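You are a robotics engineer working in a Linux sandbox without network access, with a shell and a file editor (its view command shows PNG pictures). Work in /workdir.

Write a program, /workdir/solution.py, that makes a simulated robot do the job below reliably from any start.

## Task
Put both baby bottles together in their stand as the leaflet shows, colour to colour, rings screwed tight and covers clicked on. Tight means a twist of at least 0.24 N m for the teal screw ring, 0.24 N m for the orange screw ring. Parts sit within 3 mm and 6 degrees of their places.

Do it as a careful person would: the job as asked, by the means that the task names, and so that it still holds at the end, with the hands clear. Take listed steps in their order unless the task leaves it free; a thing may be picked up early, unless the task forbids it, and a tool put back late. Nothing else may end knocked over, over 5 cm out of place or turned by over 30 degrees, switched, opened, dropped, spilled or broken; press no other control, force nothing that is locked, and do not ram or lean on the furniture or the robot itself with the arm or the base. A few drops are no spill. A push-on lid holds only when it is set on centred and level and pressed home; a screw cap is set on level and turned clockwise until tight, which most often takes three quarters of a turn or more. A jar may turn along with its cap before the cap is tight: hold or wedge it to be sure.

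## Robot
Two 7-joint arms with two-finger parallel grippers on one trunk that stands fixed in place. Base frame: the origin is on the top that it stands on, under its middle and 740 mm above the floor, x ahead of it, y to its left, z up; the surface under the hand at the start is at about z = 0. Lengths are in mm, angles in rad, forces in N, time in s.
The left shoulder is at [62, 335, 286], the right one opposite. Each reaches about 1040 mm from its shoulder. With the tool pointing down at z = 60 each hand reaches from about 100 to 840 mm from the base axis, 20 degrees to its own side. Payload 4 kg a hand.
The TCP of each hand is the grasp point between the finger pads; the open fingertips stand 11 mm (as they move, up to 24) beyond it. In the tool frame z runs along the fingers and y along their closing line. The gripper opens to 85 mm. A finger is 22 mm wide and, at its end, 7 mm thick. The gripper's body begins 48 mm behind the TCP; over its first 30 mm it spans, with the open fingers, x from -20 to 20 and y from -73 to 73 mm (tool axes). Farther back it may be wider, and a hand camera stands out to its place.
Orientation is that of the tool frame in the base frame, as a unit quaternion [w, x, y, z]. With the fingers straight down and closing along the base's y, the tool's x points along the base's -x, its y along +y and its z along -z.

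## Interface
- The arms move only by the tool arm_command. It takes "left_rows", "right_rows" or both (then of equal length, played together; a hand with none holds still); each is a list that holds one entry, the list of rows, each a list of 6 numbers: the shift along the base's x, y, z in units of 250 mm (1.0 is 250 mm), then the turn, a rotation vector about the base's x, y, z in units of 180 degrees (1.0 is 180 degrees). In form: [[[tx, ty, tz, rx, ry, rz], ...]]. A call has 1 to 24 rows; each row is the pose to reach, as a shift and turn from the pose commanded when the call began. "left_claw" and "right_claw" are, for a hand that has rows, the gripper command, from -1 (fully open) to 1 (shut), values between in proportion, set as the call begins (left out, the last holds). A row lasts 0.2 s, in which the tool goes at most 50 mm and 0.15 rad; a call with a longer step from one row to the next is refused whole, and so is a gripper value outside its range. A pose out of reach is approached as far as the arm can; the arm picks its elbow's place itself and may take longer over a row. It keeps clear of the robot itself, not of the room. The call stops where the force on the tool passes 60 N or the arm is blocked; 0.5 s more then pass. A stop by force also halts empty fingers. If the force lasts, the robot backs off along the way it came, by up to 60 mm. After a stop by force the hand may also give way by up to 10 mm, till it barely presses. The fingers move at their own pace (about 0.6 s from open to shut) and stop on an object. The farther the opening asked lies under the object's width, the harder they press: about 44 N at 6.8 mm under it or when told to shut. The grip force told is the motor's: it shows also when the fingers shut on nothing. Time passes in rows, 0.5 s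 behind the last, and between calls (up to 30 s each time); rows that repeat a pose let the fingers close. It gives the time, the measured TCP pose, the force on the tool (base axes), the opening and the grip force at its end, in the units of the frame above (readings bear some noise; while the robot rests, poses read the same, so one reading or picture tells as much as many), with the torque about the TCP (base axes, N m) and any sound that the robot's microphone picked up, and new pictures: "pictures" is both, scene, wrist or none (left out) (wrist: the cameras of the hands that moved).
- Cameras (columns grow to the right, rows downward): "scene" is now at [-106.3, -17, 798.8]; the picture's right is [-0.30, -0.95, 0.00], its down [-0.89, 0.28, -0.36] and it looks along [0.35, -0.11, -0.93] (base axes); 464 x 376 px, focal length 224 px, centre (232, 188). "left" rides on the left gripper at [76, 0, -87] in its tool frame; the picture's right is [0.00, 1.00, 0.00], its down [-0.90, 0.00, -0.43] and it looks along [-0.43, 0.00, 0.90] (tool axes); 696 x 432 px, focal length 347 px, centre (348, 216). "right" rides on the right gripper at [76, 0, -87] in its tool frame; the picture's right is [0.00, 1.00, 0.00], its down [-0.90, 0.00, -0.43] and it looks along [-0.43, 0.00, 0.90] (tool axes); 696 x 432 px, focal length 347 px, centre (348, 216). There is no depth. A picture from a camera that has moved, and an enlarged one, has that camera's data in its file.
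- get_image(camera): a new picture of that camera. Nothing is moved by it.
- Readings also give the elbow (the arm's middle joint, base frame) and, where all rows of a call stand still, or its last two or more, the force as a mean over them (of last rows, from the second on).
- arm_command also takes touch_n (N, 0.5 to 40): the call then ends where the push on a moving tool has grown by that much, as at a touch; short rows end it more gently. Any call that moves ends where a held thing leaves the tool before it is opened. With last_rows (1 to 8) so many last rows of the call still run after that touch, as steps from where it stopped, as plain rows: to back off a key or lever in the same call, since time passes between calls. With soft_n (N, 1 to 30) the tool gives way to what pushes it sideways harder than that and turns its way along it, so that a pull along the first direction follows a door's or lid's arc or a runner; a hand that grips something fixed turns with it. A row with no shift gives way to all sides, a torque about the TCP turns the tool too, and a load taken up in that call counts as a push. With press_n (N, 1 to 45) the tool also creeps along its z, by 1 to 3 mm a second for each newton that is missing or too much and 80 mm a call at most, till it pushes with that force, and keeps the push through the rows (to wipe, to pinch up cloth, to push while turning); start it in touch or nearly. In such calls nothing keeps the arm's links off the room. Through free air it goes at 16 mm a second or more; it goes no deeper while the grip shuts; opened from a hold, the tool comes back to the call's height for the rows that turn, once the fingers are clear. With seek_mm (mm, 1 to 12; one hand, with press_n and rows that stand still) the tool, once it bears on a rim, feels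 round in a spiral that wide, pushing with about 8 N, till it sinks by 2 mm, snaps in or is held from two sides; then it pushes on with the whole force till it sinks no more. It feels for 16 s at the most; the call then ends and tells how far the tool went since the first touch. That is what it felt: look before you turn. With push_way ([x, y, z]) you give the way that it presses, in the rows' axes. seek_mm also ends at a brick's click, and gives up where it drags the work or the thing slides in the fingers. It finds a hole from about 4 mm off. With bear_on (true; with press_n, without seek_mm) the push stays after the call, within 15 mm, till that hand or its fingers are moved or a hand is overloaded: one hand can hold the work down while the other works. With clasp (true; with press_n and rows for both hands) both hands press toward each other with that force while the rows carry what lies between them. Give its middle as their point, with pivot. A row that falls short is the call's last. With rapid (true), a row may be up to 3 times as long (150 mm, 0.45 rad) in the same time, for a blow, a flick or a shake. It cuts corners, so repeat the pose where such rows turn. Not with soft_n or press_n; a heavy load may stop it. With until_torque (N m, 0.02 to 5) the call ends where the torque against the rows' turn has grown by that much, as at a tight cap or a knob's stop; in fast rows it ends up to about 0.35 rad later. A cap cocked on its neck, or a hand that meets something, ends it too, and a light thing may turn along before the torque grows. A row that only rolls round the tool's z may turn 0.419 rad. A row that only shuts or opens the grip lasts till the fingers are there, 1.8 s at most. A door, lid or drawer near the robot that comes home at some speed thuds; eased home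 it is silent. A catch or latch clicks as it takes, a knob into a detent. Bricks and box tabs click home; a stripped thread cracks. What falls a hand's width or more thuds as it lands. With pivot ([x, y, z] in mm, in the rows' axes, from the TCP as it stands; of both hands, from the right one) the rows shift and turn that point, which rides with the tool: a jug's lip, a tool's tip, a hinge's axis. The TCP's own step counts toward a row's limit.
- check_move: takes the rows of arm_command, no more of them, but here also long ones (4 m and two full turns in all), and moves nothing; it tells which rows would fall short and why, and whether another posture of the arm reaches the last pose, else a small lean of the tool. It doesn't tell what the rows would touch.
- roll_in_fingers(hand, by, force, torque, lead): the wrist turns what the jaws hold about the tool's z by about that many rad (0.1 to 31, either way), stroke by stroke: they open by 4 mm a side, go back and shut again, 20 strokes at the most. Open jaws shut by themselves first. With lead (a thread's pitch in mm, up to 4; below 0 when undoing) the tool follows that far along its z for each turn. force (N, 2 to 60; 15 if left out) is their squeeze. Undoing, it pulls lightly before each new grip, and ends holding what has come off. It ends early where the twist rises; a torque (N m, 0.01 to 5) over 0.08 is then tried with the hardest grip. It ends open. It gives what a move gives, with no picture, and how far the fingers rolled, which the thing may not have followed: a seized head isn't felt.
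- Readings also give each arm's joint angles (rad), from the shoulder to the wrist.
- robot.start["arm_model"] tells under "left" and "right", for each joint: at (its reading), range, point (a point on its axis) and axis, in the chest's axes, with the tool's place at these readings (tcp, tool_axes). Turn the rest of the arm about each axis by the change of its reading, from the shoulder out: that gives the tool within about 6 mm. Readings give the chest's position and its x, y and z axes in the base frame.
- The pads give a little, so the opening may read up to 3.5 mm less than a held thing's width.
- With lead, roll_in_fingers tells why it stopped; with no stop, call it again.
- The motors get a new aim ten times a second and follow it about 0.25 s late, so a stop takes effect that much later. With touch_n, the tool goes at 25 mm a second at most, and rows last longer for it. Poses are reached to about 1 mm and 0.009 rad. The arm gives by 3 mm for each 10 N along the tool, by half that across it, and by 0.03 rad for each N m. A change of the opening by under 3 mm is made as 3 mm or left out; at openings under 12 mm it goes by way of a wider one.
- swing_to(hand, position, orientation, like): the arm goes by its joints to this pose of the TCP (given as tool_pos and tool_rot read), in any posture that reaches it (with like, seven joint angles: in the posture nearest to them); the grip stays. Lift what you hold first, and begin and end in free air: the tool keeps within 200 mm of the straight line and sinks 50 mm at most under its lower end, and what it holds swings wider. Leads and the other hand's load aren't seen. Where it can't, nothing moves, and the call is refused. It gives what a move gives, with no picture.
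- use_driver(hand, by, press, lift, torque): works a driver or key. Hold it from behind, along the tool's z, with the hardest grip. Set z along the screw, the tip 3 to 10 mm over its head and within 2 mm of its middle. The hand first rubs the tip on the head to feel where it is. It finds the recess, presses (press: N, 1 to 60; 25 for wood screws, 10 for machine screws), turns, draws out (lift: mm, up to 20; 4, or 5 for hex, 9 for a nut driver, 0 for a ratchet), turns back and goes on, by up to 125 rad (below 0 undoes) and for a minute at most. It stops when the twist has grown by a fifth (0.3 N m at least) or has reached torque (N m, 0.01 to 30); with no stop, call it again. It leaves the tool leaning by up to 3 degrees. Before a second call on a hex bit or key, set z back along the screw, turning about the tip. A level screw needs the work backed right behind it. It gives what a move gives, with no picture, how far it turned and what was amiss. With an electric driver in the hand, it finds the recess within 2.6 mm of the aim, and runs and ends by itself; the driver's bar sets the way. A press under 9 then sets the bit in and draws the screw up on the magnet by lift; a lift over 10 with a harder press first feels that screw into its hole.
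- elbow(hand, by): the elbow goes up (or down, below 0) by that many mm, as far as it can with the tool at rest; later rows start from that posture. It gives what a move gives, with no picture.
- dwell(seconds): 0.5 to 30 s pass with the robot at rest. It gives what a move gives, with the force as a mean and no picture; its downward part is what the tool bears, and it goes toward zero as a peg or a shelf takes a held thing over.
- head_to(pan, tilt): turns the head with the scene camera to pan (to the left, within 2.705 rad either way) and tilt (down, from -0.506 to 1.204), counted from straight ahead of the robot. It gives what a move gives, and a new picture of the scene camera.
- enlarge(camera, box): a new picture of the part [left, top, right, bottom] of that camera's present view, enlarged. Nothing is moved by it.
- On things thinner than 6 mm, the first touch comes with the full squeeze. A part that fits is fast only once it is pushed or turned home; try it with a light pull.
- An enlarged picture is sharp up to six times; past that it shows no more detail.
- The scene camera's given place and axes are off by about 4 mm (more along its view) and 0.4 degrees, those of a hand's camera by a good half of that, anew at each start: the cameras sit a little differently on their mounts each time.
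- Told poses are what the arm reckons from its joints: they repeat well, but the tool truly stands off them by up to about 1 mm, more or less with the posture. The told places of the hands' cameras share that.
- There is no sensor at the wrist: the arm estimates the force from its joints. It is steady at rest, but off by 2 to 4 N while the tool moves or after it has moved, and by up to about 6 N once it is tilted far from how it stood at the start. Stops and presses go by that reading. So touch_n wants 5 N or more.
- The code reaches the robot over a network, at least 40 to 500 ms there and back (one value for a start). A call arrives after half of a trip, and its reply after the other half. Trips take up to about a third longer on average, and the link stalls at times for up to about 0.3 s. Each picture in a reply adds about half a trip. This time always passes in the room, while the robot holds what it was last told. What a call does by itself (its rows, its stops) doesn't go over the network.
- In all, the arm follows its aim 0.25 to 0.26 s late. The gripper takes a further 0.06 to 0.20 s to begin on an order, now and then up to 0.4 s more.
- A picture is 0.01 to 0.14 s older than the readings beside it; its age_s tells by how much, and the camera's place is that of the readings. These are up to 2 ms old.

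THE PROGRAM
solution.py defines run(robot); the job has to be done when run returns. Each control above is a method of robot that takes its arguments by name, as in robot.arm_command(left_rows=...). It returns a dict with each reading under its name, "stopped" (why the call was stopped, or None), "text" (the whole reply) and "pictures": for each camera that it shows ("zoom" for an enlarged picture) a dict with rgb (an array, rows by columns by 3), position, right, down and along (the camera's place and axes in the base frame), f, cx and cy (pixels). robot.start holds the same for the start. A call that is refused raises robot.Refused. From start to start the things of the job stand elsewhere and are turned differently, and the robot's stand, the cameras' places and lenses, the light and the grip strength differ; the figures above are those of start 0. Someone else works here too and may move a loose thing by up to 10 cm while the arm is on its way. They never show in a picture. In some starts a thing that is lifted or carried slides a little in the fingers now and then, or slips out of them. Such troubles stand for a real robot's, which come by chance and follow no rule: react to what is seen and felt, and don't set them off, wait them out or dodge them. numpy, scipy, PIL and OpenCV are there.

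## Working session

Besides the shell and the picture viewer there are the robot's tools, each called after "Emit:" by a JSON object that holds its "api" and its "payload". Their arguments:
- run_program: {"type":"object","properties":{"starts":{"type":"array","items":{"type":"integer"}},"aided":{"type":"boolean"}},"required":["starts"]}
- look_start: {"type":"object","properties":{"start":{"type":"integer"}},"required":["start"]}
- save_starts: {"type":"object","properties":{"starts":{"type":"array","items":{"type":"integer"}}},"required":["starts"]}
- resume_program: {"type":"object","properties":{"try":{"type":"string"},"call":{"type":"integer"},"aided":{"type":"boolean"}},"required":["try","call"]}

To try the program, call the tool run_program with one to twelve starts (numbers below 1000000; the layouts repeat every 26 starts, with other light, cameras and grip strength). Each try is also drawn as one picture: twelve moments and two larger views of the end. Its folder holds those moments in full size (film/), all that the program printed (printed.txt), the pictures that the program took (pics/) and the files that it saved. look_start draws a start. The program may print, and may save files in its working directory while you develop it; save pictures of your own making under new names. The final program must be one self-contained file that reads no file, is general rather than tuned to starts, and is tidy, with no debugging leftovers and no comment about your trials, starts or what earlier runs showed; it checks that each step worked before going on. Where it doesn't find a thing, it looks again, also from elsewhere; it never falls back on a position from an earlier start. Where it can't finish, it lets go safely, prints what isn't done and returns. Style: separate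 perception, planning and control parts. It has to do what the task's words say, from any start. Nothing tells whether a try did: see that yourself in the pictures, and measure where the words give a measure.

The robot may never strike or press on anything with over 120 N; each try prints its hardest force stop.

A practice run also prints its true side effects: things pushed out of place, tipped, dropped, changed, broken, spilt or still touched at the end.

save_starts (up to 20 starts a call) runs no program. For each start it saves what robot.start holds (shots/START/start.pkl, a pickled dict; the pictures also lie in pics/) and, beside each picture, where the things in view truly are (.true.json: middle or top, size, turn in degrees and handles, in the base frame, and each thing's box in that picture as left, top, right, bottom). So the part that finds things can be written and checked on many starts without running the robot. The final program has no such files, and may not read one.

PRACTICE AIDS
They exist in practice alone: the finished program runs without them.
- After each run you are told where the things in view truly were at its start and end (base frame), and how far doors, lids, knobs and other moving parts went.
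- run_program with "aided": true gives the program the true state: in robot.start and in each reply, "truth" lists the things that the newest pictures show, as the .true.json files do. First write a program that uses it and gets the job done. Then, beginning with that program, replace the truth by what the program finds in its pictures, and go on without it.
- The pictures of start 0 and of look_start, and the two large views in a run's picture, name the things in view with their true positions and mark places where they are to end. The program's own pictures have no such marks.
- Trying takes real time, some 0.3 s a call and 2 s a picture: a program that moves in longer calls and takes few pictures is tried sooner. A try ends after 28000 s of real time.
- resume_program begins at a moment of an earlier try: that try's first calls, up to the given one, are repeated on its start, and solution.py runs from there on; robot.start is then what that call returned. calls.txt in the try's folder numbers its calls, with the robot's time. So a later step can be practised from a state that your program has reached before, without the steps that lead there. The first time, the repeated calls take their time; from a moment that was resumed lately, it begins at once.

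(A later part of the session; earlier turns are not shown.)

```bash
cd /workdir; cat src/c_perception.py
```

```text
# ======================================================================================================================
# Perception: the shapes are fitted to the edges in the pictures
# ======================================================================================================================

OPPONENT = np.array([[1 / 3, 1, 0], [1 / 3, -1, -1], [1 / 3, 0, 1]])  # brightness, red over green, blue over green
BRIGHT = np.array([1.6, 0, 0])
GREENNESS = (0.03, -1, -1)  # sets a teat off from wood, grey and blue alike, also in the shade
CONTRASTS = {  # of each thing to the table top, in those three channels
    ("bottle", None): (0.25, -0.12, 0.1), ("vent", None): (0.2, -0.58, 0.54), ("teat", None): (0.45, -0.14, -0.08),
    ("ring", "teal"): (0.1, -0.78, 0.25), ("ring", "orange"): (0.1, 0.23, -0.5), ("stand", None): (0.0, -0.22, 0.21),
    ("cover", "teal"): (0.23, -0.48, 0.21), ("cover", "orange"): (0.22, 0.055, -0.1), ("holder", None): (0.8, -0.17, 0.13),
    ("table", None): (-0.2, 0.18, -0.08),
}
CIRCLES = {  # bright edges on the upper face: radius (below 0 round a hole), height, x, and how far they show in colour
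    "bottle": [(20, 106.3, 0, 0), (-17.9, 106.3, 0, 0)],
    "stand": [(radius, 34, x, 0) for radius in (32.5, -29.6) for x in WELLS.values()],
    "ring": [(-14.9, 20.4, 0, 1)],
}

SUNK = {"bottle": 37, "vent": RIM - 1}  # the heights up to which mounted parts are inside of others

# How far a fit may move a thing: along and about the axes of a pivot.
ON_TABLE = (15, 15, 0.05, 0.001, 0.001, 0.3)
LEVEL = (10, 10, 0.02, 0.001, 0.001, 0.001)
UPRIGHT = (10, 10, 10, 0.001, 0.001, 0.001)
ANY_WAY = (5, 5, 5, 0.02, 0.02, 0.001)


class View:
    """A picture with its camera."""

    def __init__(self, picture, robot=(), correction=ORIGIN):
        self.eye = np.array(picture["position"]) + correction
        self.axes = Rotation.from_matrix(np.c_[picture["right"], picture["down"], picture["along"]]).as_matrix()
        self.f, self.centre = picture["f"], np.array([picture["cx"], picture["cy"]]) - 0.5
        self.rgb = cv2.GaussianBlur(picture["rgb"].astype(np.float32), (0, 0), 0.7)
        self.colour = cv2.transform(np.log(self.rgb + 12), OPPONENT.T)
        self.level = cv2.GaussianBlur(self.rgb, (0, 0), 5)
        self.robot = list(robot)  # convex pieces that hide what is behind them
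        self.held = []  # convex pieces that are in front of all else

    def project(self, points):
        local = (points - self.eye) @ self.axes
        return np.clip(self.centre + self.f * local[..., :2] / np.maximum(local[..., 2:], 1), -30000, 30000)

    def depth(self, points):
        return (points - self.eye) @ self.axes[:, 2]

    def covered(self, pieces, margin=0):
        """A mask of the outlines of convex pieces."""
        mask = np.zeros(self.rgb.shape[:2], np.uint8)
        for piece in pieces:
            if self.depth(piece).max() > 10:
                hull = cv2.convexHull(self.project(piece).round().astype(np.int32))
                cv2.fillConvexPoly(mask, hull, 1)
                cv2.polylines(mask, [hull], True, 1, 2 * margin + 1)
        return mask

    def free(self, things=(), before=None):
        """A mask of what neither the robot nor the things hide; of these only what is nearer than a point counts."""
        pieces = self.robot + [piece for thing in things for piece in thing.pieces()]
        if before is not None:
            pieces = [piece for piece in pieces if self.range(piece.mean(axis=0)) < self.range(before)]
        return 1 - self.covered(self.held + pieces, 2)

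    def frames(self, thing):
        """Whether a thing is wholly in front of the camera and some of it in the picture."""
        return self.depth(np.concatenate(thing.pieces())).min() > 15 and self.covered(thing.pieces()).sum() > 100

    def range(self, point):
        return np.linalg.norm(point - self.eye)

    def read(self, image, pixels):
        """The values of an image at the pixels, which are 0 outside of it."""
        grid = pixels.astype(np.float32).reshape(len(pixels), -1, 2)
        return cv2.remap(image, grid, None, cv2.INTER_LINEAR).reshape(pixels.shape[:-1] + image.shape[2:])


def mosaic(tiles):
    """Joins enlarged pictures of one view."""
    f = tiles[0]["f"]
    scales = [f / tile["f"] for tile in tiles]
    corners = np.array([-scale * np.array([tile["cx"], tile["cy"]]) for tile, scale in zip(tiles, scales)])
    origin = corners.min(axis=0)
    size = (corners.max(axis=0) - origin + tiles[0]["rgb"].shape[1::-1]).astype(int)
    rgb = np.zeros((size[1], size[0], 3), np.uint8)
    for tile, scale, corner in zip(tiles, scales, corners):
        warp = np.c_[scale * np.eye(2), corner - origin + (scale - 1) / 2]
        cv2.warpAffine(tile["rgb"], warp, tuple(size), rgb, borderMode=cv2.BORDER_TRANSPARENT)
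    return {**tiles[0], "rgb": rgb, "cx": -origin[0], "cy": -origin[1]}


def windows(view, table):
    """The parts of the picture that, enlarged, show the table in enough detail."""
    mask = view.covered([np.r_[piece, piece + 60 * Z] for piece in table.pieces()])
    left, top, width, height = cv2.boundingRect(mask)
    size = (np.array(mask.shape[::-1]) * view.f / 680).astype(int)
    xs, ys = (np.linspace(start, start + max(0, span - step), int(span / (step - 2)) + 1).astype(int)
              for start, span, step in zip((left, top), (width, height), size))
    return [(x, y, x + size[0], y + size[1]) for x in xs for y in ys if mask[y:y + size[1], x:x + size[0]].mean() > 0.02]


def contrast(thing):
    return np.array(CONTRASTS.get((thing.kind, thing.colour)) or CONTRASTS[thing.kind, None])


def tint(thing):
    """The weights that make a change of colour 1 if it is the thing's contrast."""
    weights = np.array(GREENNESS) if thing.kind == "teat" else contrast(thing) / np.square([0.35, 0.06, 0.06])
    return weights / (weights @ contrast(thing))


class Outline:
    """Points on the edges that a thing shows, with their normals in the picture and the change of colour across them."""

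    def __init__(self, view, thing):
        self.view, pieces = view, thing.pieces()
        spacing = np.linalg.norm(np.ptp(np.concatenate(pieces), axis=0)) / 45
        loops = [piece[cv2.convexHull(view.project(piece).astype(np.float32), returnPoints=False)[:, 0]] for piece in pieces]
        hulls = [self.sides(loop) for loop in loops]
        found = []
        for loop, hull in zip(loops, hulls):
            points, normals = self.walk(loop, spacing)
            outer = np.ones(len(points), bool)
            for inward, offsets in (other for other in hulls if other is not hull):
                outer &= (view.project(points) @ inward.T - offsets).max(axis=1) > 0.7
            found.append((points[outer], normals[outer], np.tile(tint(thing), (outer.sum(), 1))))
        outer = sum(len(points) for points, _, _ in found)
        for radius, height, x, share in CIRCLES.get(thing.kind, ()):
            loop = apply(thing.pose, circle(abs(radius), height, x))
            if unit(view.eye - loop[0]) @ thing.pose[:3, 2] > 0.25:
                points, normals = self.walk(loop[::-1], spacing)
                found.append((points, normals * np.sign(radius), np.tile(share * tint(thing) + BRIGHT, (len(points), 1))))
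        points, normals, tints = (np.concatenate(column) for column in zip(*found))
        bare = points[:, 2] > (SUNK.get(thing.kind, 0) if thing.well else -np.inf)
        self.points, self.normals, self.tints = points[bare], normals[bare], tints[bare]
        blur = (np.flatnonzero(bare) < outer) * (3.0 if thing.kind == "bottle" else 0)
        self.halves = np.maximum(1.1, blur * view.f / view.range(thing.middle()))

    def sides(self, loop):
        """The outward normals and the offsets of a convex loop's sides in the picture."""
        pixels = self.view.project(loop)
        normals = unit((np.roll(pixels, -1, axis=0) - pixels) @ [[0, -1], [1, 0]])
        return normals, (normals * pixels).sum(axis=1)

    def walk(self, loop, spacing):
        steps = np.roll(loop, -1, axis=0) - loop
        lengths = np.linalg.norm(np.cross(steps, unit(loop - self.view.eye)), axis=1)
        ends = np.cumsum(lengths)
        at = np.arange(spacing / 2, ends[-1], spacing)
        side = np.searchsorted(ends, at)
        return loop[side] + steps[side] * (1 - (ends[side] - at) / lengths[side])[:, None], self.sides(loop)[0][side]

    def steps(self, pixels, half=0.0):
        """How strongly the colour changes as it should, across the edges at pixels of the shape (points, places, 2)."""
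        across = (np.maximum(half, self.halves)[:, None] * self.normals)[:, None]
        change = self.view.read(self.view.rgb, pixels - across) - self.view.read(self.view.rgb, pixels + across)
        change /= self.view.read(self.view.level, pixels) + 12
        return np.maximum(np.einsum("npc,nc->np", change, self.tints @ OPPONENT.T), 0)


@dataclass
class Match:
    pose: np.ndarray
    score: float  # the share of the edges in sight that the picture bears out
    shown: float  # the share of the edges that are in sight

    def holds(self):
        return self.shown > 0.25 and self.score > 0.46 + 0.2 * max(0, 1 - self.shown / 0.6)

    def fails(self):
        return self.shown > 0.5 and not self.holds()

    def worth(self):
        return self.score * min(1, self.shown + 0.35)


def in_sight(view, free, pixels):
    inside = np.all((pixels > 2) & (pixels < np.array(free.shape[::-1]) - 3), axis=-1)
    return inside & (view.read(free, pixels) > 0)


def scan(view, thing, free, shifts):
    """The best matches of a thing on a grid of shifts."""
    outline, flat = Outline(view, thing), shifts.reshape(-1, 3)
    pixels = view.project(outline.points[:, None] + flat)
    half = 0.6 * np.linalg.norm(flat[1] - flat[0]) * view.f / view.range(thing.middle())
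    sight = in_sight(view, free, pixels)
    sums = (np.minimum(outline.steps(pixels, half) / 0.6, 1) * sight).sum(axis=0)
    scores = sums / (sight.sum(axis=0) + 0.15 * len(sight)) - 0.03 * np.linalg.norm(flat, axis=1) / np.abs(flat).max()
    peaks = np.flatnonzero(scores == ndimage.maximum_filter(scores.reshape(shifts.shape[:2]), 3).ravel())
    return [Match(moved(thing.pose, flat[i]), scores[i], sight[:, i].mean()) for i in peaks[np.argsort(-scores[peaks])[:3]]]


def fit(view, thing, free, slack, pivot=None):
    """Draws a thing onto the edges next to its own."""
    pivot = frame(thing.middle()) if pivot is None else pivot
    local, change, offsets = np.linalg.inv(pivot) @ thing.pose, np.zeros(6), np.arange(-8.0, 9)
    prior = 1 / np.square(slack)
    for spread in (3.5, 2.5, 2, 1.5, 1.2, 1.2, 1.2, 0):
        pose = pivot @ frame(change[:3], Rotation.from_rotvec(change[3:]).as_matrix()) @ local
        outline = Outline(view, replace(thing, pose=pose))
        pixels = view.project(outline.points)
        sight = in_sight(view, free, pixels)
        steps = outline.steps(pixels[:, None] + offsets[:, None] * outline.normals[:, None]) * sight[:, None]
        if not spread or sight.sum() < 8:
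            return Match(pose, np.minimum(steps[:, 8] / 0.35, 1).sum() / max(8, sight.sum()), sight.mean())
        votes = steps**2 * np.exp(-offsets**2 / (2 * spread**2))
        misses = votes @ offsets / (votes.sum(axis=1) + 1e-6)
        weights = np.minimum(votes.sum(axis=1) / 0.2, 1) / (1 + (misses / spread)**2) * 150 / len(pixels)
        rays = np.c_[outline.normals, -((pixels - view.centre) * outline.normals).sum(axis=1) / view.f]
        pulls = (rays * view.f / np.maximum(view.depth(outline.points), 1)[:, None]) @ view.axes.T @ pivot[:3, :3]
        arms = (outline.points - pivot[:3, 3]) @ pivot[:3, :3] - change[:3]
        jac = np.c_[pulls, np.cross(arms, pulls)]
        change += np.linalg.solve((jac.T * weights) @ jac + np.diag(prior), jac.T @ (weights * misses) - prior * change)


def locate(view, thing, free, poses, reach, slack, pivot=None):
    """The best match of a thing near one of the poses. It is sought within reach, level or in the pivot's x-z plane."""
    pixel = view.range(Thing(thing.kind, poses[0]).middle()) / view.f
    poses = [pose for pose in poses if view.frames(Thing(thing.kind, pose))]
    while poses and reach > 2.2 * pixel:
        step = max(reach / 7.01, min(1.5 * pixel, reach / 2.01))
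        shifts = plane_grid(ORIGIN, reach, step)
        shifts = shifts if pivot is None else shifts[..., [0, 2, 1]] @ pivot[:3, :3].T
        rough = [match for pose in poses for match in scan(view, replace(thing, pose=pose), free, shifts)]
        rough = sorted(rough, key=Match.worth, reverse=True)[:4]
        poses, reach = [match.pose for match in rough if match.worth() >= 0.8 * rough[0].worth()], step
    return max((fit(view, replace(thing, pose=pose), free, slack, pivot) for pose in poses), key=Match.worth,
               default=Match(thing.pose, 0, 0))


def plane_grid(centre, half, step):
    ticks = step * np.arange(-(half // step), half // step + 1)
    x, y = np.meshgrid(centre[0] + ticks, centre[1] + ticks)
    return np.stack([x, y, np.zeros_like(x)], axis=-1)


def wood_votes(view):
    """An image that is 1 where the picture has the colour of the table top, -1 where not, and 0 where it is hidden."""
    red, free = np.log((view.rgb[..., 0] + 1) / (view.rgb[..., 1] + 1)), view.free()
    pixels = view.project(plane_grid((300, 0), 250, 10))
    wood, room = np.median(view.read(red, pixels)[view.read(free, pixels) > 0]), np.percentile(red, 45)
    return np.where(red > (wood + room) / 2, 1, -1).astype(np.float32) * free


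def find_table(view, votes):
    """The table, with x along its length."""
    def best(angles, step):
        found = []
        for angle in angles:
            pose = turn(Z, angle)
            grid = apply(pose, plane_grid(450 * pose[0, :3], 1100, step))
            weighted = view.read(votes, view.project(grid)) / np.maximum(view.depth(grid) / 1000, 0.5)**3
            size = (round(TABLE[0] / step), round(TABLE[1] / step))
            sums = cv2.boxFilter(weighted, -1, size, borderType=cv2.BORDER_CONSTANT)
            found.append((sums.max(), angle, frame(grid.reshape(-1, 3)[np.argmax(sums)]) @ pose))
        return max(found, key=lambda option: option[0])[1:]

    angle, _ = best(np.radians(np.arange(0, 180, 5)), 20)
    return Thing("table", best(angle + np.radians(np.arange(-4, 4.1, 0.5)), 5)[1])


def find_leaflet(view, votes, table):
    """The leaflet, where it best explains what covers the table top."""
    gains = np.where(votes > 0, -1, -votes * view.covered(table.pieces()))

    def gain(place):
        leaflet = Thing("leaflet", table.pose @ frame([*place[:2], 0]) @ turn(Z, place[2] + np.pi * (place[1] < 0)))
        return (view.covered(leaflet.pieces()) * gains).sum(), tuple(place), leaflet

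    best = max(gain((x, y, 0)) for x in range(-400, 401, 50) for y in (-300, -240, -180, 180, 240, 300))
    for step in (24, 12, 12, 6):
        best = max(gain(place) for place in best[1] + box((-step, 0, step), (-step, 0, step), (-step / 200, 0, step / 200)))
    return best[2]


class TableMap:
    """The table top as a view shows it from near enough, in its contrast to the bare wood."""
    STEP = 4

    def __init__(self, view, table, known):
        x, y = np.meshgrid(*(np.arange(-length / 2 + 10, length / 2 - 10, self.STEP) for length in TABLE))
        self.view, self.points = view, apply(table.pose, np.stack([x, y, 0 * x], axis=-1))
        pixels, ranges = view.project(self.points), np.linalg.norm(self.points - view.eye, axis=-1)
        self.open = (ranges < 2.3 * min(view.f, view.eye[2])) & in_sight(view, view.free(known), pixels)
        colour = view.read(view.colour, pixels)
        self.wood = np.median(colour[self.open], axis=0) if self.open.any() else ORIGIN
        self.contrast = colour - self.wood

    def smoothed(self, values, size):
        sums, weights = (cv2.GaussianBlur((image * self.open).astype(np.float32), (0, 0), size / self.STEP) for image in (values, 1))
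        return sums / (weights + 0.05)

    def spots(self, thing):
        """The places where the thing's colour stands out most from what is round it, at the height of its middle."""
        size = min(np.ptp(np.concatenate(SHAPES[thing.kind]), axis=0)[:2])
        shade = np.clip(self.contrast @ tint(thing), -1.5, 1.5) * (unlikeness(self.contrast, contrast(thing)) < 4)
        relief = (self.smoothed(shade, 0.3 * size) - self.smoothed(shade, size)) * self.open
        peaks = (relief > 0.13) & (relief == ndimage.maximum_filter(relief, int(size / self.STEP)))
        points = self.points[peaks][np.argsort(-relief[peaks])[:10]]
        return points + (self.view.eye - points) * thing.middle()[2] / self.view.eye[2]


def unlikeness(seen, usual):
    spread = 0.02 + 0.3 * np.linalg.norm(usual[1:])
    return np.linalg.norm((seen - usual) / (0.45, spread, spread), axis=-1)


def star_colour(inside):
    """The colour of a bottle's stars, from the colours within its outline; None if they do not tell."""
    _, teal, orange = np.median(inside, axis=0) - np.percentile(inside, 1, axis=0)
    return "teal" if teal > max(0.13, 1.2 * orange) else "orange" if orange > max(0.24, 2.8 * teal) else None


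def reversed_ends(view, stand, free):
    """Whether the stand's plate plainly shows its fuller corners at what is thought to be its rounder end."""
    corners = view.project(apply(stand.pose, box((-81, 81), (-33, 33), (3,))))
    sight = in_sight(view, free & (1 - view.covered(stand.pieces()[1:], 1)), corners).reshape(2, 2)
    chroma = contrast(stand) * (0, 1, 1)
    plate = (view.read(view.colour, corners) @ chroma / (chroma @ chroma)).reshape(2, 2)
    if sight.any(axis=1).all(): SEEN.append(('ends', round(plate[1, sight[1]].mean() - plate[0, sight[0]].mean(), 2)))
    return sight.any(axis=1).all() and plate[1, sight[1]].mean() - plate[0, sight[0]].mean() > 0.4


def identify(view, thing, spot, tilt, free):
    """The best match at a spot of a thing that lies at a tilt."""
    count = 24 if thing.kind in ("vent", "stand") else 12 if 0 < tilt < 3 else 1
    poses = [resting(thing.kind, turn(Z, heading) @ turn(Y, tilt)) for heading in np.arange(count) * 2 * np.pi / count]
    poses = [moved(pose, (spot - Thing(thing.kind, pose).middle()) * (1, 1, 0)) for pose in poses]
    return locate(view, replace(thing, pose=poses[0]), free, poses, max(20, 0.3 * np.ptp(np.concatenate(SHAPES[thing.kind]), axis=0).max()), ON_TABLE)


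def discover(view, table, known, wanted, tipped):
    """Things of the wanted kinds that a view shows on the table, the surest first. Some may overlap."""
    top, found = TableMap(view, table, known), []
    for kind, colour in dict.fromkeys((thing.kind, thing.colour if thing.kind != "bottle" else None) for thing in wanted):
        for spot in top.spots(Thing(kind, resting(kind, np.eye(4)), colour)):
            free = view.free(known, spot)
            for tilt in RESTS[kind][:None if tipped else 1]:
                match = identify(view, Thing(kind, None, colour), spot, tilt, free)
                thing = Thing(kind, match.pose, colour)
                inside = view.colour[(view.covered(thing.pieces()) & free) > 0]
                if match.holds() and len(inside):
                    off_colour = unlikeness(np.median(inside, axis=0) - top.wood, contrast(thing))
                    thing.colour = star_colour(inside) if kind == "bottle" else colour
                    merit = match.worth() - 0.2 * max(0, off_colour - 0.8) + 0.1 * (kind == "bottle" and thing.colour is not None)
                    LOG.append((thing, match, tilt == RESTS[kind][0], off_colour, merit))
                    if merit > 0.58:
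                        found.append((merit - 0.25 * (tilt != RESTS[kind][0]), thing))
    return [thing for _, thing in sorted(found, key=lambda pair: -pair[0])]


def weigh(view, thing, match, doubt):
    """Weighs a match against a thing's known place and its doubt. Gives the new pose and the new doubt.

    A view tells less the farther off it is and the flatter it looks; a place far from the known one is taken as it is."""
    ray, shift = thing.middle() - view.eye, (replace(thing, pose=match.pose).middle() - thing.middle())[:2]
    spread = 0.006 * np.linalg.norm(ray) / min(1, match.shown + 0.3)
    noise = spread**2 * (np.eye(2) + np.outer(ray[:2], ray[:2]) / (ray[2]**2 + 100))
    trust = np.linalg.inv(doubt + noise)
    if shift @ trust @ shift > 16:
        return match.pose, noise
    gain = doubt @ trust
    pose = moved(match.pose, np.r_[gain @ shift - shift, 0]) if np.trace(gain) > 0.3 else thing.pose
    return pose, gain @ noise + 0.5 * np.eye(2)


class Eyes:
    """Keeps the world in line with the pictures."""

    def __init__(self, world):
        self.world = world
        self.corrections = {"left": ORIGIN, "right": ORIGIN}  # of the hand cameras' places, in the tool frame

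    def hand_view(self, picture, robot, side, tool, width):
        view = View(picture, robot, tool[:3, :3] @ self.corrections[side])
        view.held = [apply(tool, piece) for piece in finger_pieces(width)]
        return view

    def calibrate(self, side, thing, views, tools):
        """Corrects a hand camera's place so that a thing, seen as the wrist rolls, stands still and on the table."""
        matches = [locate(view, thing, self.free(view, thing), [thing.pose], 12, UPRIGHT) for view in views]
        seen = np.concatenate([match.pose[:3, 3] for match in matches])
        terms = np.concatenate([np.c_[np.eye(3)[:, :2], -tool[:3, :3]] for tool in tools])
        solution = np.linalg.lstsq(terms, seen, rcond=None)[0]
        good = all(match.score > 0.7 and match.shown > 0.6 for match in matches) and np.abs(terms @ solution - seen).max() < 1.5
        DEBUG('calibrate', side, thing, solution.round(2), (terms @ solution - seen).round(2), [(round(m.score, 2), round(m.shown, 2)) for m in matches])
        if good:
            self.corrections[side] = self.corrections[side] + solution[2:]
        return good

    def room(self, view):
        """Finds the table and the leaflet. The table stands in a corner: behind the leaflet and on its right."""
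        votes = wood_votes(view)
        table = find_table(view, votes)
        leaflet = find_leaflet(view, votes, table)
        for _ in range(2):
            table.pose = fit(view, table, view.free([leaflet]), (30, 30, 0.1, 0.001, 0.001, 0.03)).pose
        self.world.things = [leaflet] + [thing for thing in self.world.things if thing.kind != "leaflet"]
        self.world.table, facing = table, leaflet.pose[:3, 0] + leaflet.pose[:3, 1]
        self.world.edges = [(normal, table.pose[:3, 3] @ normal + length / 2, normal @ facing > 0)
                            for axis, length in zip(table.pose[:3, :2].T, TABLE) for normal in (axis, -axis)]

    def free(self, view, thing):
        """A mask of the picture where nothing else hides a thing or can be taken for it."""
        others = [other for other in self.world.things if other is not thing
                  and not (thing.well and other.well == thing.well and other.kind in ("bottle", "vent"))]
        alike = [piece for other in others if (thing.kind, other.kind, other.colour) == ("cover", "ring", thing.colour)
                 for piece in other.pieces()]
        return view.free(others, thing.middle()) & (1 - view.covered(alike, 3))

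    def refit(self, view, thing):
        """Seeks a thing close to where it is thought to be."""
        if view.range(thing.middle()) > 2 * view.f:
            return Match(thing.pose, 0, 0)
        free = self.free(view, thing)
        match = locate(view, thing, free, [thing.pose], 12 if thing.well else 20, LEVEL if thing.well else ON_TABLE)
        if thing.kind == "stand" and match.holds() and not any(other.well for other in self.world.things):
            match.pose = match.pose @ turn(Z, np.pi * reversed_ends(view, replace(thing, pose=match.pose), free))
        SEEN.append((str(thing), thing.well, round(match.score, 2), round(match.shown, 2), round(distance(match.pose, thing.pose), 1)))
        return match

    def note(self, view, thing, match):
        pose, thing.doubt = weigh(view, thing, match, thing.doubt)
        self.world.move(thing, pose)

    def review(self, view):
        """Measures the things on the table anew and seeks the lost ones. Gives those that the view shows."""
        seen = []
        for thing in [thing for thing in self.world.things if thing.kind in RESTS and not thing.well]:
            match = self.refit(view, thing)
            if match.holds():
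                self.note(view, thing, match)
                seen.append(thing)
            elif match.fails():
                self.world.lose(thing)
        while self.world.lost and (found := self.retrieve(view)):
            seen += found
        for well in COLOURS if self.world.all("stand") and self.world.upset else ():
            self.retrieve_seated(view, well)
        return seen

    def retrieve_seated(self, view, well):
        """Takes a lost part back into the world if the view shows it set on a well's bottle."""
        stack = self.world.mounted(well)
        for thing in self.world.missing():
            if (thing.kind,) == ORDER[len(stack):len(stack) + 1] and thing.colour in (None, well):
                seat = self.world.seat(thing.kind, well)
                part = replace(thing, pose=seat, well=well)
                poses = [seat] + [frame([*seat[:2, 3], RING_TIGHT])] * (thing.kind == "ring")
                match = locate(view, part, self.free(view, part), poses, 5, LEVEL)
                SEEN.append(('seated? ' + str(part), round(match.score, 2), round(match.shown, 2)))
                if match.score > 0.7 and match.shown > 0.5 and view.range(part.middle()) < view.f:
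                    self.world.regain(thing, frame([*seat[:2, 3], match.pose[2, 3]]))
                    thing.well = well
                    return

    def retrieve(self, view):
        """Takes lost things that the view shows back into the world."""
        world, found, taken = self.world, [], view.covered([])
        wanted = [thing for thing in world.lost if not thing.well]
        for new in discover(view, world.table, world.things, wanted, world.upset):
            mask = view.covered(new.pieces())
            alike = [thing for thing in wanted if thing not in found and thing.kind == new.kind and new.colour in (None, thing.colour)]
            if len({thing.colour for thing in alike}) == 1 and (mask & taken).sum() < 0.1 * mask.sum():
                found.append(min(alike, key=lambda thing: distance(thing.pose, new.pose)))
                world.regain(found[-1], new.pose)
                taken |= mask
        return found

    def on_stand(self, view, well):
        """Measures anew where a well and what it holds stand. Gives False if the view shows that something is gone."""
        world, stand = self.world, self.world.all("stand")[0]
        base = self.refit(view, stand)
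        if base.holds():
            self.note(view, stand, base)
        tops = {colour: self.refit(view, world.mounted(colour)[-1]) for colour in COLOURS if world.mounted(colour)}
        for colour, match in tops.items():
            bottle, top = world.mounted(colour)[0], world.mounted(colour)[-1]
            if match.holds():
                pose, bottle.doubt = weigh(view, top, match, bottle.doubt)
                world.shift_stack(colour, (pose - top.pose)[:3, 3])
                world.follow_stacks()
        if tops.get(well, base).fails():
            world.lose(world.mounted(well)[-1] if base.holds() else stand)
            self.review(view)
            return False
        return True

    def in_hand(self, view, part, tool, width):
        """Measures a held part, which may have slid in the fingers. Gives False if the view does not show it there."""
        soft = part.kind in ("teat", "cover")
        squeeze = tool @ np.diag([1, min(1, (width + 0.5) / FITTINGS[part.kind].width) if soft else 1, 1, 1]) @ np.linalg.inv(tool)
        held, free = replace(part, pose=squeeze @ part.pose), self.free(view, part)
        long = part.kind == "vent"
        poses = [tool @ turn(Y, pitch) @ np.linalg.inv(tool) @ held.pose for pitch in (np.arange(-0.4, 0.41, 0.1) if long else [0])]
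        still = fit(view, held, free, (2, 1, 0.02, 0.001, 0.001, 0.001), tool)
        slid = locate(view, held, free, poses, 12, (5, 1, 5, 0.05, 0.2, 0.05) if long else (5, 1, 5, 0.001, 0.001, 0.001), tool)
        match = slid if slid.score > still.score + (0.0 if distance(still.pose, held.pose) > 2 else 0.1) else still
        SEEN.append(('held ' + str(part), match is slid, round(still.score, 2), round(slid.score, 2), round(match.shown, 2), round(distance(still.pose, held.pose), 1), round(distance(slid.pose, still.pose), 1)))
        if match.holds():
            part.pose = match.pose @ np.linalg.inv(held.pose) @ part.pose
        view.held += part.pieces()
        return match.holds()

    def set_on(self, view, part):
        """Looks how a mounted part sits, and notes it if it is plainly askew. Gives False if it is not there."""
        free = self.free(view, part)
        right = fit(view, part, free, LEVEL)
        other = locate(view, part, free, [moved(part.pose, rise * Z) for rise in (-5, 0, 7)], 8, ANY_WAY)
        SEEN.append(('set ' + str(part), round(right.score, 2), round(right.shown, 2), (right.pose - part.pose)[:3, 3].round(1).tolist(), round(other.score, 2), (other.pose - part.pose)[:3, 3].round(1).tolist(), round(tilt_of(other.pose), 2)))
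        if other.holds() and other.score > right.score + 0.2 and part.kind not in SUNK:
            part.pose = other.pose
        return not (right.fails() and other.fails())
```

```bash
cd /workdir; sed -n 1,300p src/d_planning.py
```

```text
# ======================================================================================================================
# Planning: arm model, clearance, paths and grasps
# ======================================================================================================================

DOWN = frame(ORIGIN, np.diag([-1.0, 1, -1]))  # the fingers straight down
SPINS = np.linspace(0, 2 * np.pi, 24, endpoint=False)
HOVER = 70  # how far the hand stands back to look at what it is about to reach for
SWEEP = 0.24  # how far a ring is turned in one stroke while the other hand holds the bottle


class ArmModel:
    """Kinematics of one arm, for many postures at once."""

    def __init__(self, model, chest):
        rot, shift, points, axes = np.eye(3), np.array(chest, float), [], []
        for at, point, axis in zip(model["at"], np.array(model["point"]), unit(model["axis"])):
            points.append(rot @ point + shift)
            axes.append(rot @ axis)
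            back = rot_about(axis, -at)
            shift = shift + rot @ (point - back @ point)
            rot = rot @ back
        self.points, self.axes = np.array(points), np.array(axes)
        self.tcp = rot @ model["tcp"] + shift
        self.tool = Rotation.from_matrix(rot @ np.array(model["tool_axes"]).T).as_matrix()
        self.low, self.high = np.array(model["range"]).T
        self.signs = np.sign(self.axes.sum(axis=1))
        self.shoulder = np.r_[self.points[0, :2], self.points[1, 2]]
        self.upper, self.fore, self.hand = np.diff(np.r_[self.points[[1, 3, 5], 2], self.tcp[2]])

    def forward(self, q):
        """The tool poses, and a point on each joint's axis with that axis."""
        q = np.atleast_2d(q)
        rot, shift = np.tile(np.eye(3), (len(q), 1, 1)), np.zeros((len(q), 3))
        points, axes = np.empty((len(q), 7, 3)), np.empty((len(q), 7, 3))
        for j in range(7):
            points[:, j] = rot @ self.points[j] + shift
            axes[:, j] = rot @ self.axes[j]
            rot = rot @ rot_about(self.axes[j], q[:, j])
            shift = points[:, j] - rot @ self.points[j]
        return frame(rot @ self.tcp + shift, rot @ self.tool), points, axes

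    def follow(self, q, goal, rounds=4):
        """The postures next to q that reach the goals, and by how much they miss them."""
        q = np.array(np.atleast_2d(q))
        for left in range(rounds, -1, -1):
            tool, points, axes = self.forward(q)
            twist = np.cross(tool[:, :3, :3], goal[..., :3, :3], axis=-2).sum(axis=-1) / 2
            miss = np.c_[goal[..., :3, 3] - tool[:, :3, 3], 300 * twist]
            if left:
                jac = np.concatenate([np.cross(axes, tool[:, None, :3, 3] - points), 300 * axes], axis=2)
                gram = jac.transpose(0, 2, 1) @ jac + 60 * np.eye(6)
                q += np.clip((jac @ np.linalg.solve(gram, miss[..., None]))[..., 0], -0.3, 0.3)
        return q, np.linalg.norm(miss, axis=1)

    def postures(self, goals, swivels=(0, -0.45, 0.45, -0.9, 0.9)):
        """Postures that reach the goals with the elbow swivelled out of its highest place; with each its goal's index."""
        line = goals[:, :3, 3] - self.hand * goals[:, :3, 2] - self.shoulder
        far = np.linalg.norm(line, axis=1)
        bend = np.arccos(np.clip((far**2 - self.upper**2 - self.fore**2) / (2 * self.upper * self.fore), -1, 1))
        near = np.flatnonzero((bend > 0.2) & (bend < self.high[3]))
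        index, swivel, back, flip = (g.ravel() for g in np.meshgrid(near, swivels, (1, -1), (1, -1), indexing="ij"))
        line, far, bend = line[index], far[index], bend[index]
        out = unit(line)
        up = unit(Z - out[:, 2:] * out)
        lift = np.arcsin(self.fore * np.sin(bend) / far)[:, None]
        side = np.cos(swivel)[:, None] * up + np.sin(swivel)[:, None] * np.cross(out, up)
        upper = np.cos(lift) * out + np.sin(lift) * side
        q1, q2 = np.arctan2(back * upper[:, 1], back * upper[:, 0]), back * np.arccos(np.clip(upper[:, 2], -1, 1))
        rot = rot_about(Z, q1) @ rot_about(Y, q2)
        fore = np.einsum("nji,nj->ni", rot, line - self.upper * upper)
        q3 = np.arctan2(fore[:, 1], fore[:, 0])
        m = (rot @ rot_about(Z, q3) @ rot_about(Y, bend)).transpose(0, 2, 1) @ goals[index, :3, :3] @ self.tool.T
        q5, q6 = np.arctan2(flip * m[:, 1, 2], flip * m[:, 0, 2]), flip * np.arccos(np.clip(m[:, 2, 2], -1, 1))
        q7 = np.arctan2(flip * m[:, 2, 1], -flip * m[:, 2, 0])
        q = np.c_[q1, q2, q3, bend, q5, q6, q7] * self.signs
        keep = (self.room(q) > 0.03) & (np.abs(q1) < 2.4) & (np.abs(q3) < 2.2)
        index = index[keep]
        q, miss = self.follow(q[keep], goals[index])
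        return index[miss < 1], q[miss < 1]

    def room(self, q):
        """The least angle that any joint has left to its end."""
        return np.minimum(q - self.low, self.high - q).min(axis=-1)

    def awkwardness(self, q):
        """Grows near the joints' ends and near postures in which a straight move needs fast joints."""
        def under(limit, value):
            return np.maximum(0, 1 - value / limit)
        return 3 * under(0.45, self.room(q)) + 2 * under(0.7, q[:, 3]) + 2 * under(0.45, np.abs(q[:, 5]))

    def balls(self, q, hand):
        """Centres and radii of balls that cover the upper arm (4), the forearm (5) and the given hand."""
        tool, points, _ = self.forward(q)
        shoulder, elbow, wrist = (points[:, j, None] for j in (1, 3, 5))
        upper = shoulder + np.array([0.3, 0.53, 0.77, 1])[:, None] * (elbow - shoulder)
        fore = elbow + np.linspace(0.2, 1, 5)[:, None] * (wrist - elbow)
        centres = np.concatenate([upper, fore, apply(tool, hand[:, :3])], axis=1)
        return centres, np.r_[56, 56, 56, 63, 54, 52, 50, 50, 55, hand[:, 3]]

    def pieces(self, q):
        """Convex pieces that cover the arm, from its column to the fingertips."""
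        centres, radii = self.balls(q, np.array([(0, 0, -250, 48), (0, 0, -140, 60), (0, 0, -80, 80), (0, 0, 0, 55.0)]))
        return sleeve(np.r_[[self.shoulder * (1, 1, 0), self.shoulder], centres[0]], np.r_[55, 55, radii])


class Solid:
    """A convex obstacle, with the gap that close work needs from it and the gap that a path should keep."""

    def __init__(self, points, radius=0.0, rot=np.eye(3), need=3.0, wish=35.0):
        self.normals = DIRECTIONS @ rot.T
        self.offsets = (points @ self.normals.T).max(axis=0) + radius
        self.centre = (points.min(axis=0) + points.max(axis=0)) / 2
        self.size = np.linalg.norm(points - self.centre, axis=1).max() + radius
        self.need, self.wish = need, wish

    @classmethod
    def rod(cls, start, end, radius, need):
        return cls(np.array([start, end], float), radius, along(start, np.subtract(end, start))[:3, :3], need, need + 20)

    def gaps(self, centres, radii):
        offset = centres - self.centre
        gaps = np.sqrt(np.einsum("nsi,nsi->ns", offset, offset)) - self.size - radii
        rows, columns = np.nonzero(gaps < self.wish + 10)
        gaps[rows, columns] = (centres[rows, columns] @ self.normals.T - self.offsets).max(axis=1) - radii[columns]
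        return gaps.min(axis=1)


@dataclass
class Wall:
    """All that lies beyond a plane."""
    normal: np.ndarray
    offset: float
    need: float
    wish: float

    def gaps(self, centres, radii):
        return (self.offset - centres @ self.normal - radii).min(axis=1)


MAST = [Solid(lathe((52, 0), (52, 35)), need=10, wish=30), Solid(box((-130, 72), (-30, 30), (35, 115)), need=12),
        Solid.rod((0, 0, 100), (-150, 0, 700), 28, 25), Solid.rod((-150, 0, 800), (-150, 0, 830), 110, 25)]


def hand_balls(width, load=None):
    """Balls that cover the hand, and points of the load, which is a thing whose pose is in the tool frame."""
    balls = gripper_pieces(width)
    if load:
        points = np.concatenate(load.pieces())[::8]
        balls.append(np.c_[points, np.zeros(len(points))])
    return np.concatenate(balls)


class Space:
    """The free space of one arm."""

    def __init__(self, arm, world, other, other_q, close=(), absent=()):
        """The hand may brush the things in close; those in absent are left out."""
        self.arm = arm
        self.solids = [Wall(-Z, 0, 0.3, 120)] + MAST
        self.solids += [Wall(normal, offset, 5, 25) for normal, offset, walled in world.edges if walled]
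        for thing in world.things:
            if thing not in absent:
                need = -2.5 if thing in close else 12 if thing.kind == "leaflet" else 3
                self.solids += [Solid(piece, rot=thing.pose[:3, :3], need=need) for piece in thing.pieces()]
        self.column = Solid.rod(arm.shoulder * (1, 1, 0), arm.shoulder, 55, 12)
        self.solids.append(Solid.rod(other.shoulder * (1, 1, 0), other.shoulder, 60, 15))
        tool, points, _ = (value[0] for value in other.forward(other_q))
        joints = [other.shoulder, points[3], points[5], backed(tool, 195)[:3, 3]]
        self.solids += [Solid.rod(a, b, radius, 15) for a, b, radius in zip(joints, joints[1:], (62, 56, 50))]
        *fingers, body = gripper_pieces(66)
        self.solids += [Solid(apply(tool, group[:, :3]), group[:, 3].max(), tool[:3, :3], 6, 20)
                        for group in fingers + list(body[:, None])]
        self.need = np.array([solid.need for solid in self.solids] + [self.column.need, 12])
        self.wish = np.array([solid.wish for solid in self.solids] + [self.column.wish, 30])

    def gaps(self, q, hand):
        """For each posture, the gaps to all obstacles and to the arm itself."""
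        centres, radii = self.arm.balls(q, hand)
        own = np.linalg.norm(centres[:, :3, None] - centres[:, None, 9:], axis=3) - radii[:3, None] - radii[9:]
        gaps = [solid.gaps(centres, radii) for solid in self.solids]
        return np.stack(gaps + [self.column.gaps(centres[:, 5:], radii[5:]), own.min(axis=(1, 2))], axis=1)

    def spare(self, q, hand):
        """The least gap beyond what is needed, the table aside, or below 0 where the arm meets something."""
        spare = self.gaps(q, hand) - self.need
        return np.where(spare[:, 0] < 0, spare[:, 0], spare[:, 1:].min(axis=1))

    def hand_fits(self, tools, hand):
        centres = apply(tools, hand[:, :3])
        return np.all([solid.gaps(centres, hand[:, 3]) > solid.need for solid in self.solids], axis=0)

    def track(self, q, starts, goals, hand):
        """Follows straight moves of the tool. Gives the last postures and a cost, which is infinite where it fails."""
        q, cost = q.copy(), np.zeros(len(q))
        shift = goals[:, :3, 3] - starts[:, :3, 3]
        steps = int(np.linalg.norm(shift, axis=1).max(initial=0) // 36) + 1
        for step in range(1, steps + 1):
            live = np.flatnonzero(np.isfinite(cost))
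            after, miss = self.arm.follow(q[live], moved(goals[live], shift[live] * (step / steps - 1)), 3)
            smooth = (miss < 1.5) & (np.abs(after - q[live]).max(axis=1, initial=0) < 0.45)
            cost[live] = np.maximum(cost[live], np.where(smooth, self.cost(after, hand), np.inf))
            q[live] = after
        return q, cost

    def cost(self, q, hand):
        spare = self.spare(q, hand)
        cost = self.arm.awkwardness(q) + 2 * np.maximum(0, 1 - spare / 15)
        return np.where((spare > 0) & (self.arm.room(q) > 0.07), cost, np.inf)

    def options(self, tools, hand, ways):
        """Postures at the tool poses from which each way, a list of (poses, hand), can be followed.

        Gives the index of the pose, the cost, and the postures at the end of each way."""
        fits = np.flatnonzero(self.hand_fits(tools, hand))
        index, q = self.arm.postures(tools[fits])
        index, ends = fits[index], []
        cost = self.cost(q, hand)
        for way in ways:
            starts, end = tools, q
            for goals, way_hand in way:
                keep = np.isfinite(cost)
                index, cost, q, end, ends = index[keep], cost[keep], q[keep], end[keep], [e[keep] for e in ends]
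                end, way_cost = self.track(end, starts[index], goals[index], way_hand)
                cost, starts = np.maximum(cost, way_cost), goals
            ends.append(end)
        keep = np.isfinite(cost)
        cost = cost + 0.3 * np.abs(q[:, 2])
        return index[keep], cost[keep], [end[keep] for end in ends]

    def path(self, start, goal, hand, rng):
        """Postures between which the joints can move in straight lines from start to goal, or None."""
        at_ends = self.gaps(np.array([start, goal]), hand).min(axis=0)
        for wish in (self.wish, (self.wish + self.need) / 2):
            limit = np.minimum(wish, at_ends - np.clip(0.25 * (at_ends - self.need), 1.5, None))

            def advance(a, b):
                """The farthest free posture on the line from a to b."""
                steps = np.linspace(a, b, int(np.abs(b - a) @ (40, 40, 30, 30, 18, 18, 6) / 1.5) + 2)
                blocked = np.flatnonzero((self.gaps(steps[1:], hand) < limit).any(axis=1))
                return steps[blocked[0]] if len(blocked) else b

            way = self.connect(start, goal, advance, rng)
            if way:
                return self.shorten(way, advance, rng)
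        return None

    def connect(self, start, goal, advance, rng):
        """Grows a tree of postures from each end until the two meet."""
        if advance(start, goal) is goal:
            return [start, goal]
        trees = [[start]], [[goal]]
        for attempt in range(250):
            own, other = trees[attempt % 2], trees[1 - attempt % 2]
            aim = start + rng.random() * (goal - start) + rng.normal(0, 0.3 + attempt / 200, 7)
            aim[1] *= rng.random()
            aim = np.clip(aim, self.arm.low + 0.15, self.arm.high - 0.15)
            branch = min(own, key=lambda b: np.abs(b[-1] - aim).sum())
            new = branch[-1] + 0.85 * (advance(branch[-1], aim) - branch[-1])
            if np.abs(new - branch[-1]).max() > 0.05:
                own.append(branch + [new])
                meet = min(other, key=lambda b: np.abs(b[-1] - new).sum())
                if advance(meet[-1], new) is new:
                    way = own[-1] + meet[::-1]
                    return way if own is trees[0] else way[::-1]
        return None

    def shorten(self, way, advance, rng):
        def free(a, b):
            return advance(a, b) is b
        for _ in range(12):
            for i in range(len(way) - 2, 0, -1):
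                before, after = way[i - 1], way[i + 1]
                nearer = way[i] + (before + rng.random() * (after - before) - way[i]) * rng.uniform(0.2, 0.6, 7)
                if free(before, after):
                    del way[i]
                elif free(before, nearer) and free(nearer, after):
                    way[i] = nearer
        return [q for a, b in zip(way, way[1:]) for q in self.split(a, b)]

    def split(self, a, b):
        """Cuts a joint move into swings in which the tool keeps near a straight line."""
        places = self.arm.forward(np.linspace(a, b, 13))[0][:, :3, 3]
        stray = np.linalg.norm(places - np.linspace(places[0], places[-1], 13), axis=1).max()
        if stray < 130 and places[:, 2].min() > places[[0, -1], 2].min() - 25:
            return [b]
        return self.split(a, (a + b) / 2) + self.split((a + b) / 2, b)


@dataclass
class Grasp:
    side: str
    tool: np.ndarray  # the tool's pose in the part's frame, as the part lies
    hold: np.ndarray  # the part's pose in the tool frame, once it is held
    opening: float
    squeeze: float
    posture: np.ndarray = None  # at the hover pose
    lifted: np.ndarray = None  # the posture after the lift
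    lift: float = 0.0
    cost: float = 0.0
    key: tuple = ()
```

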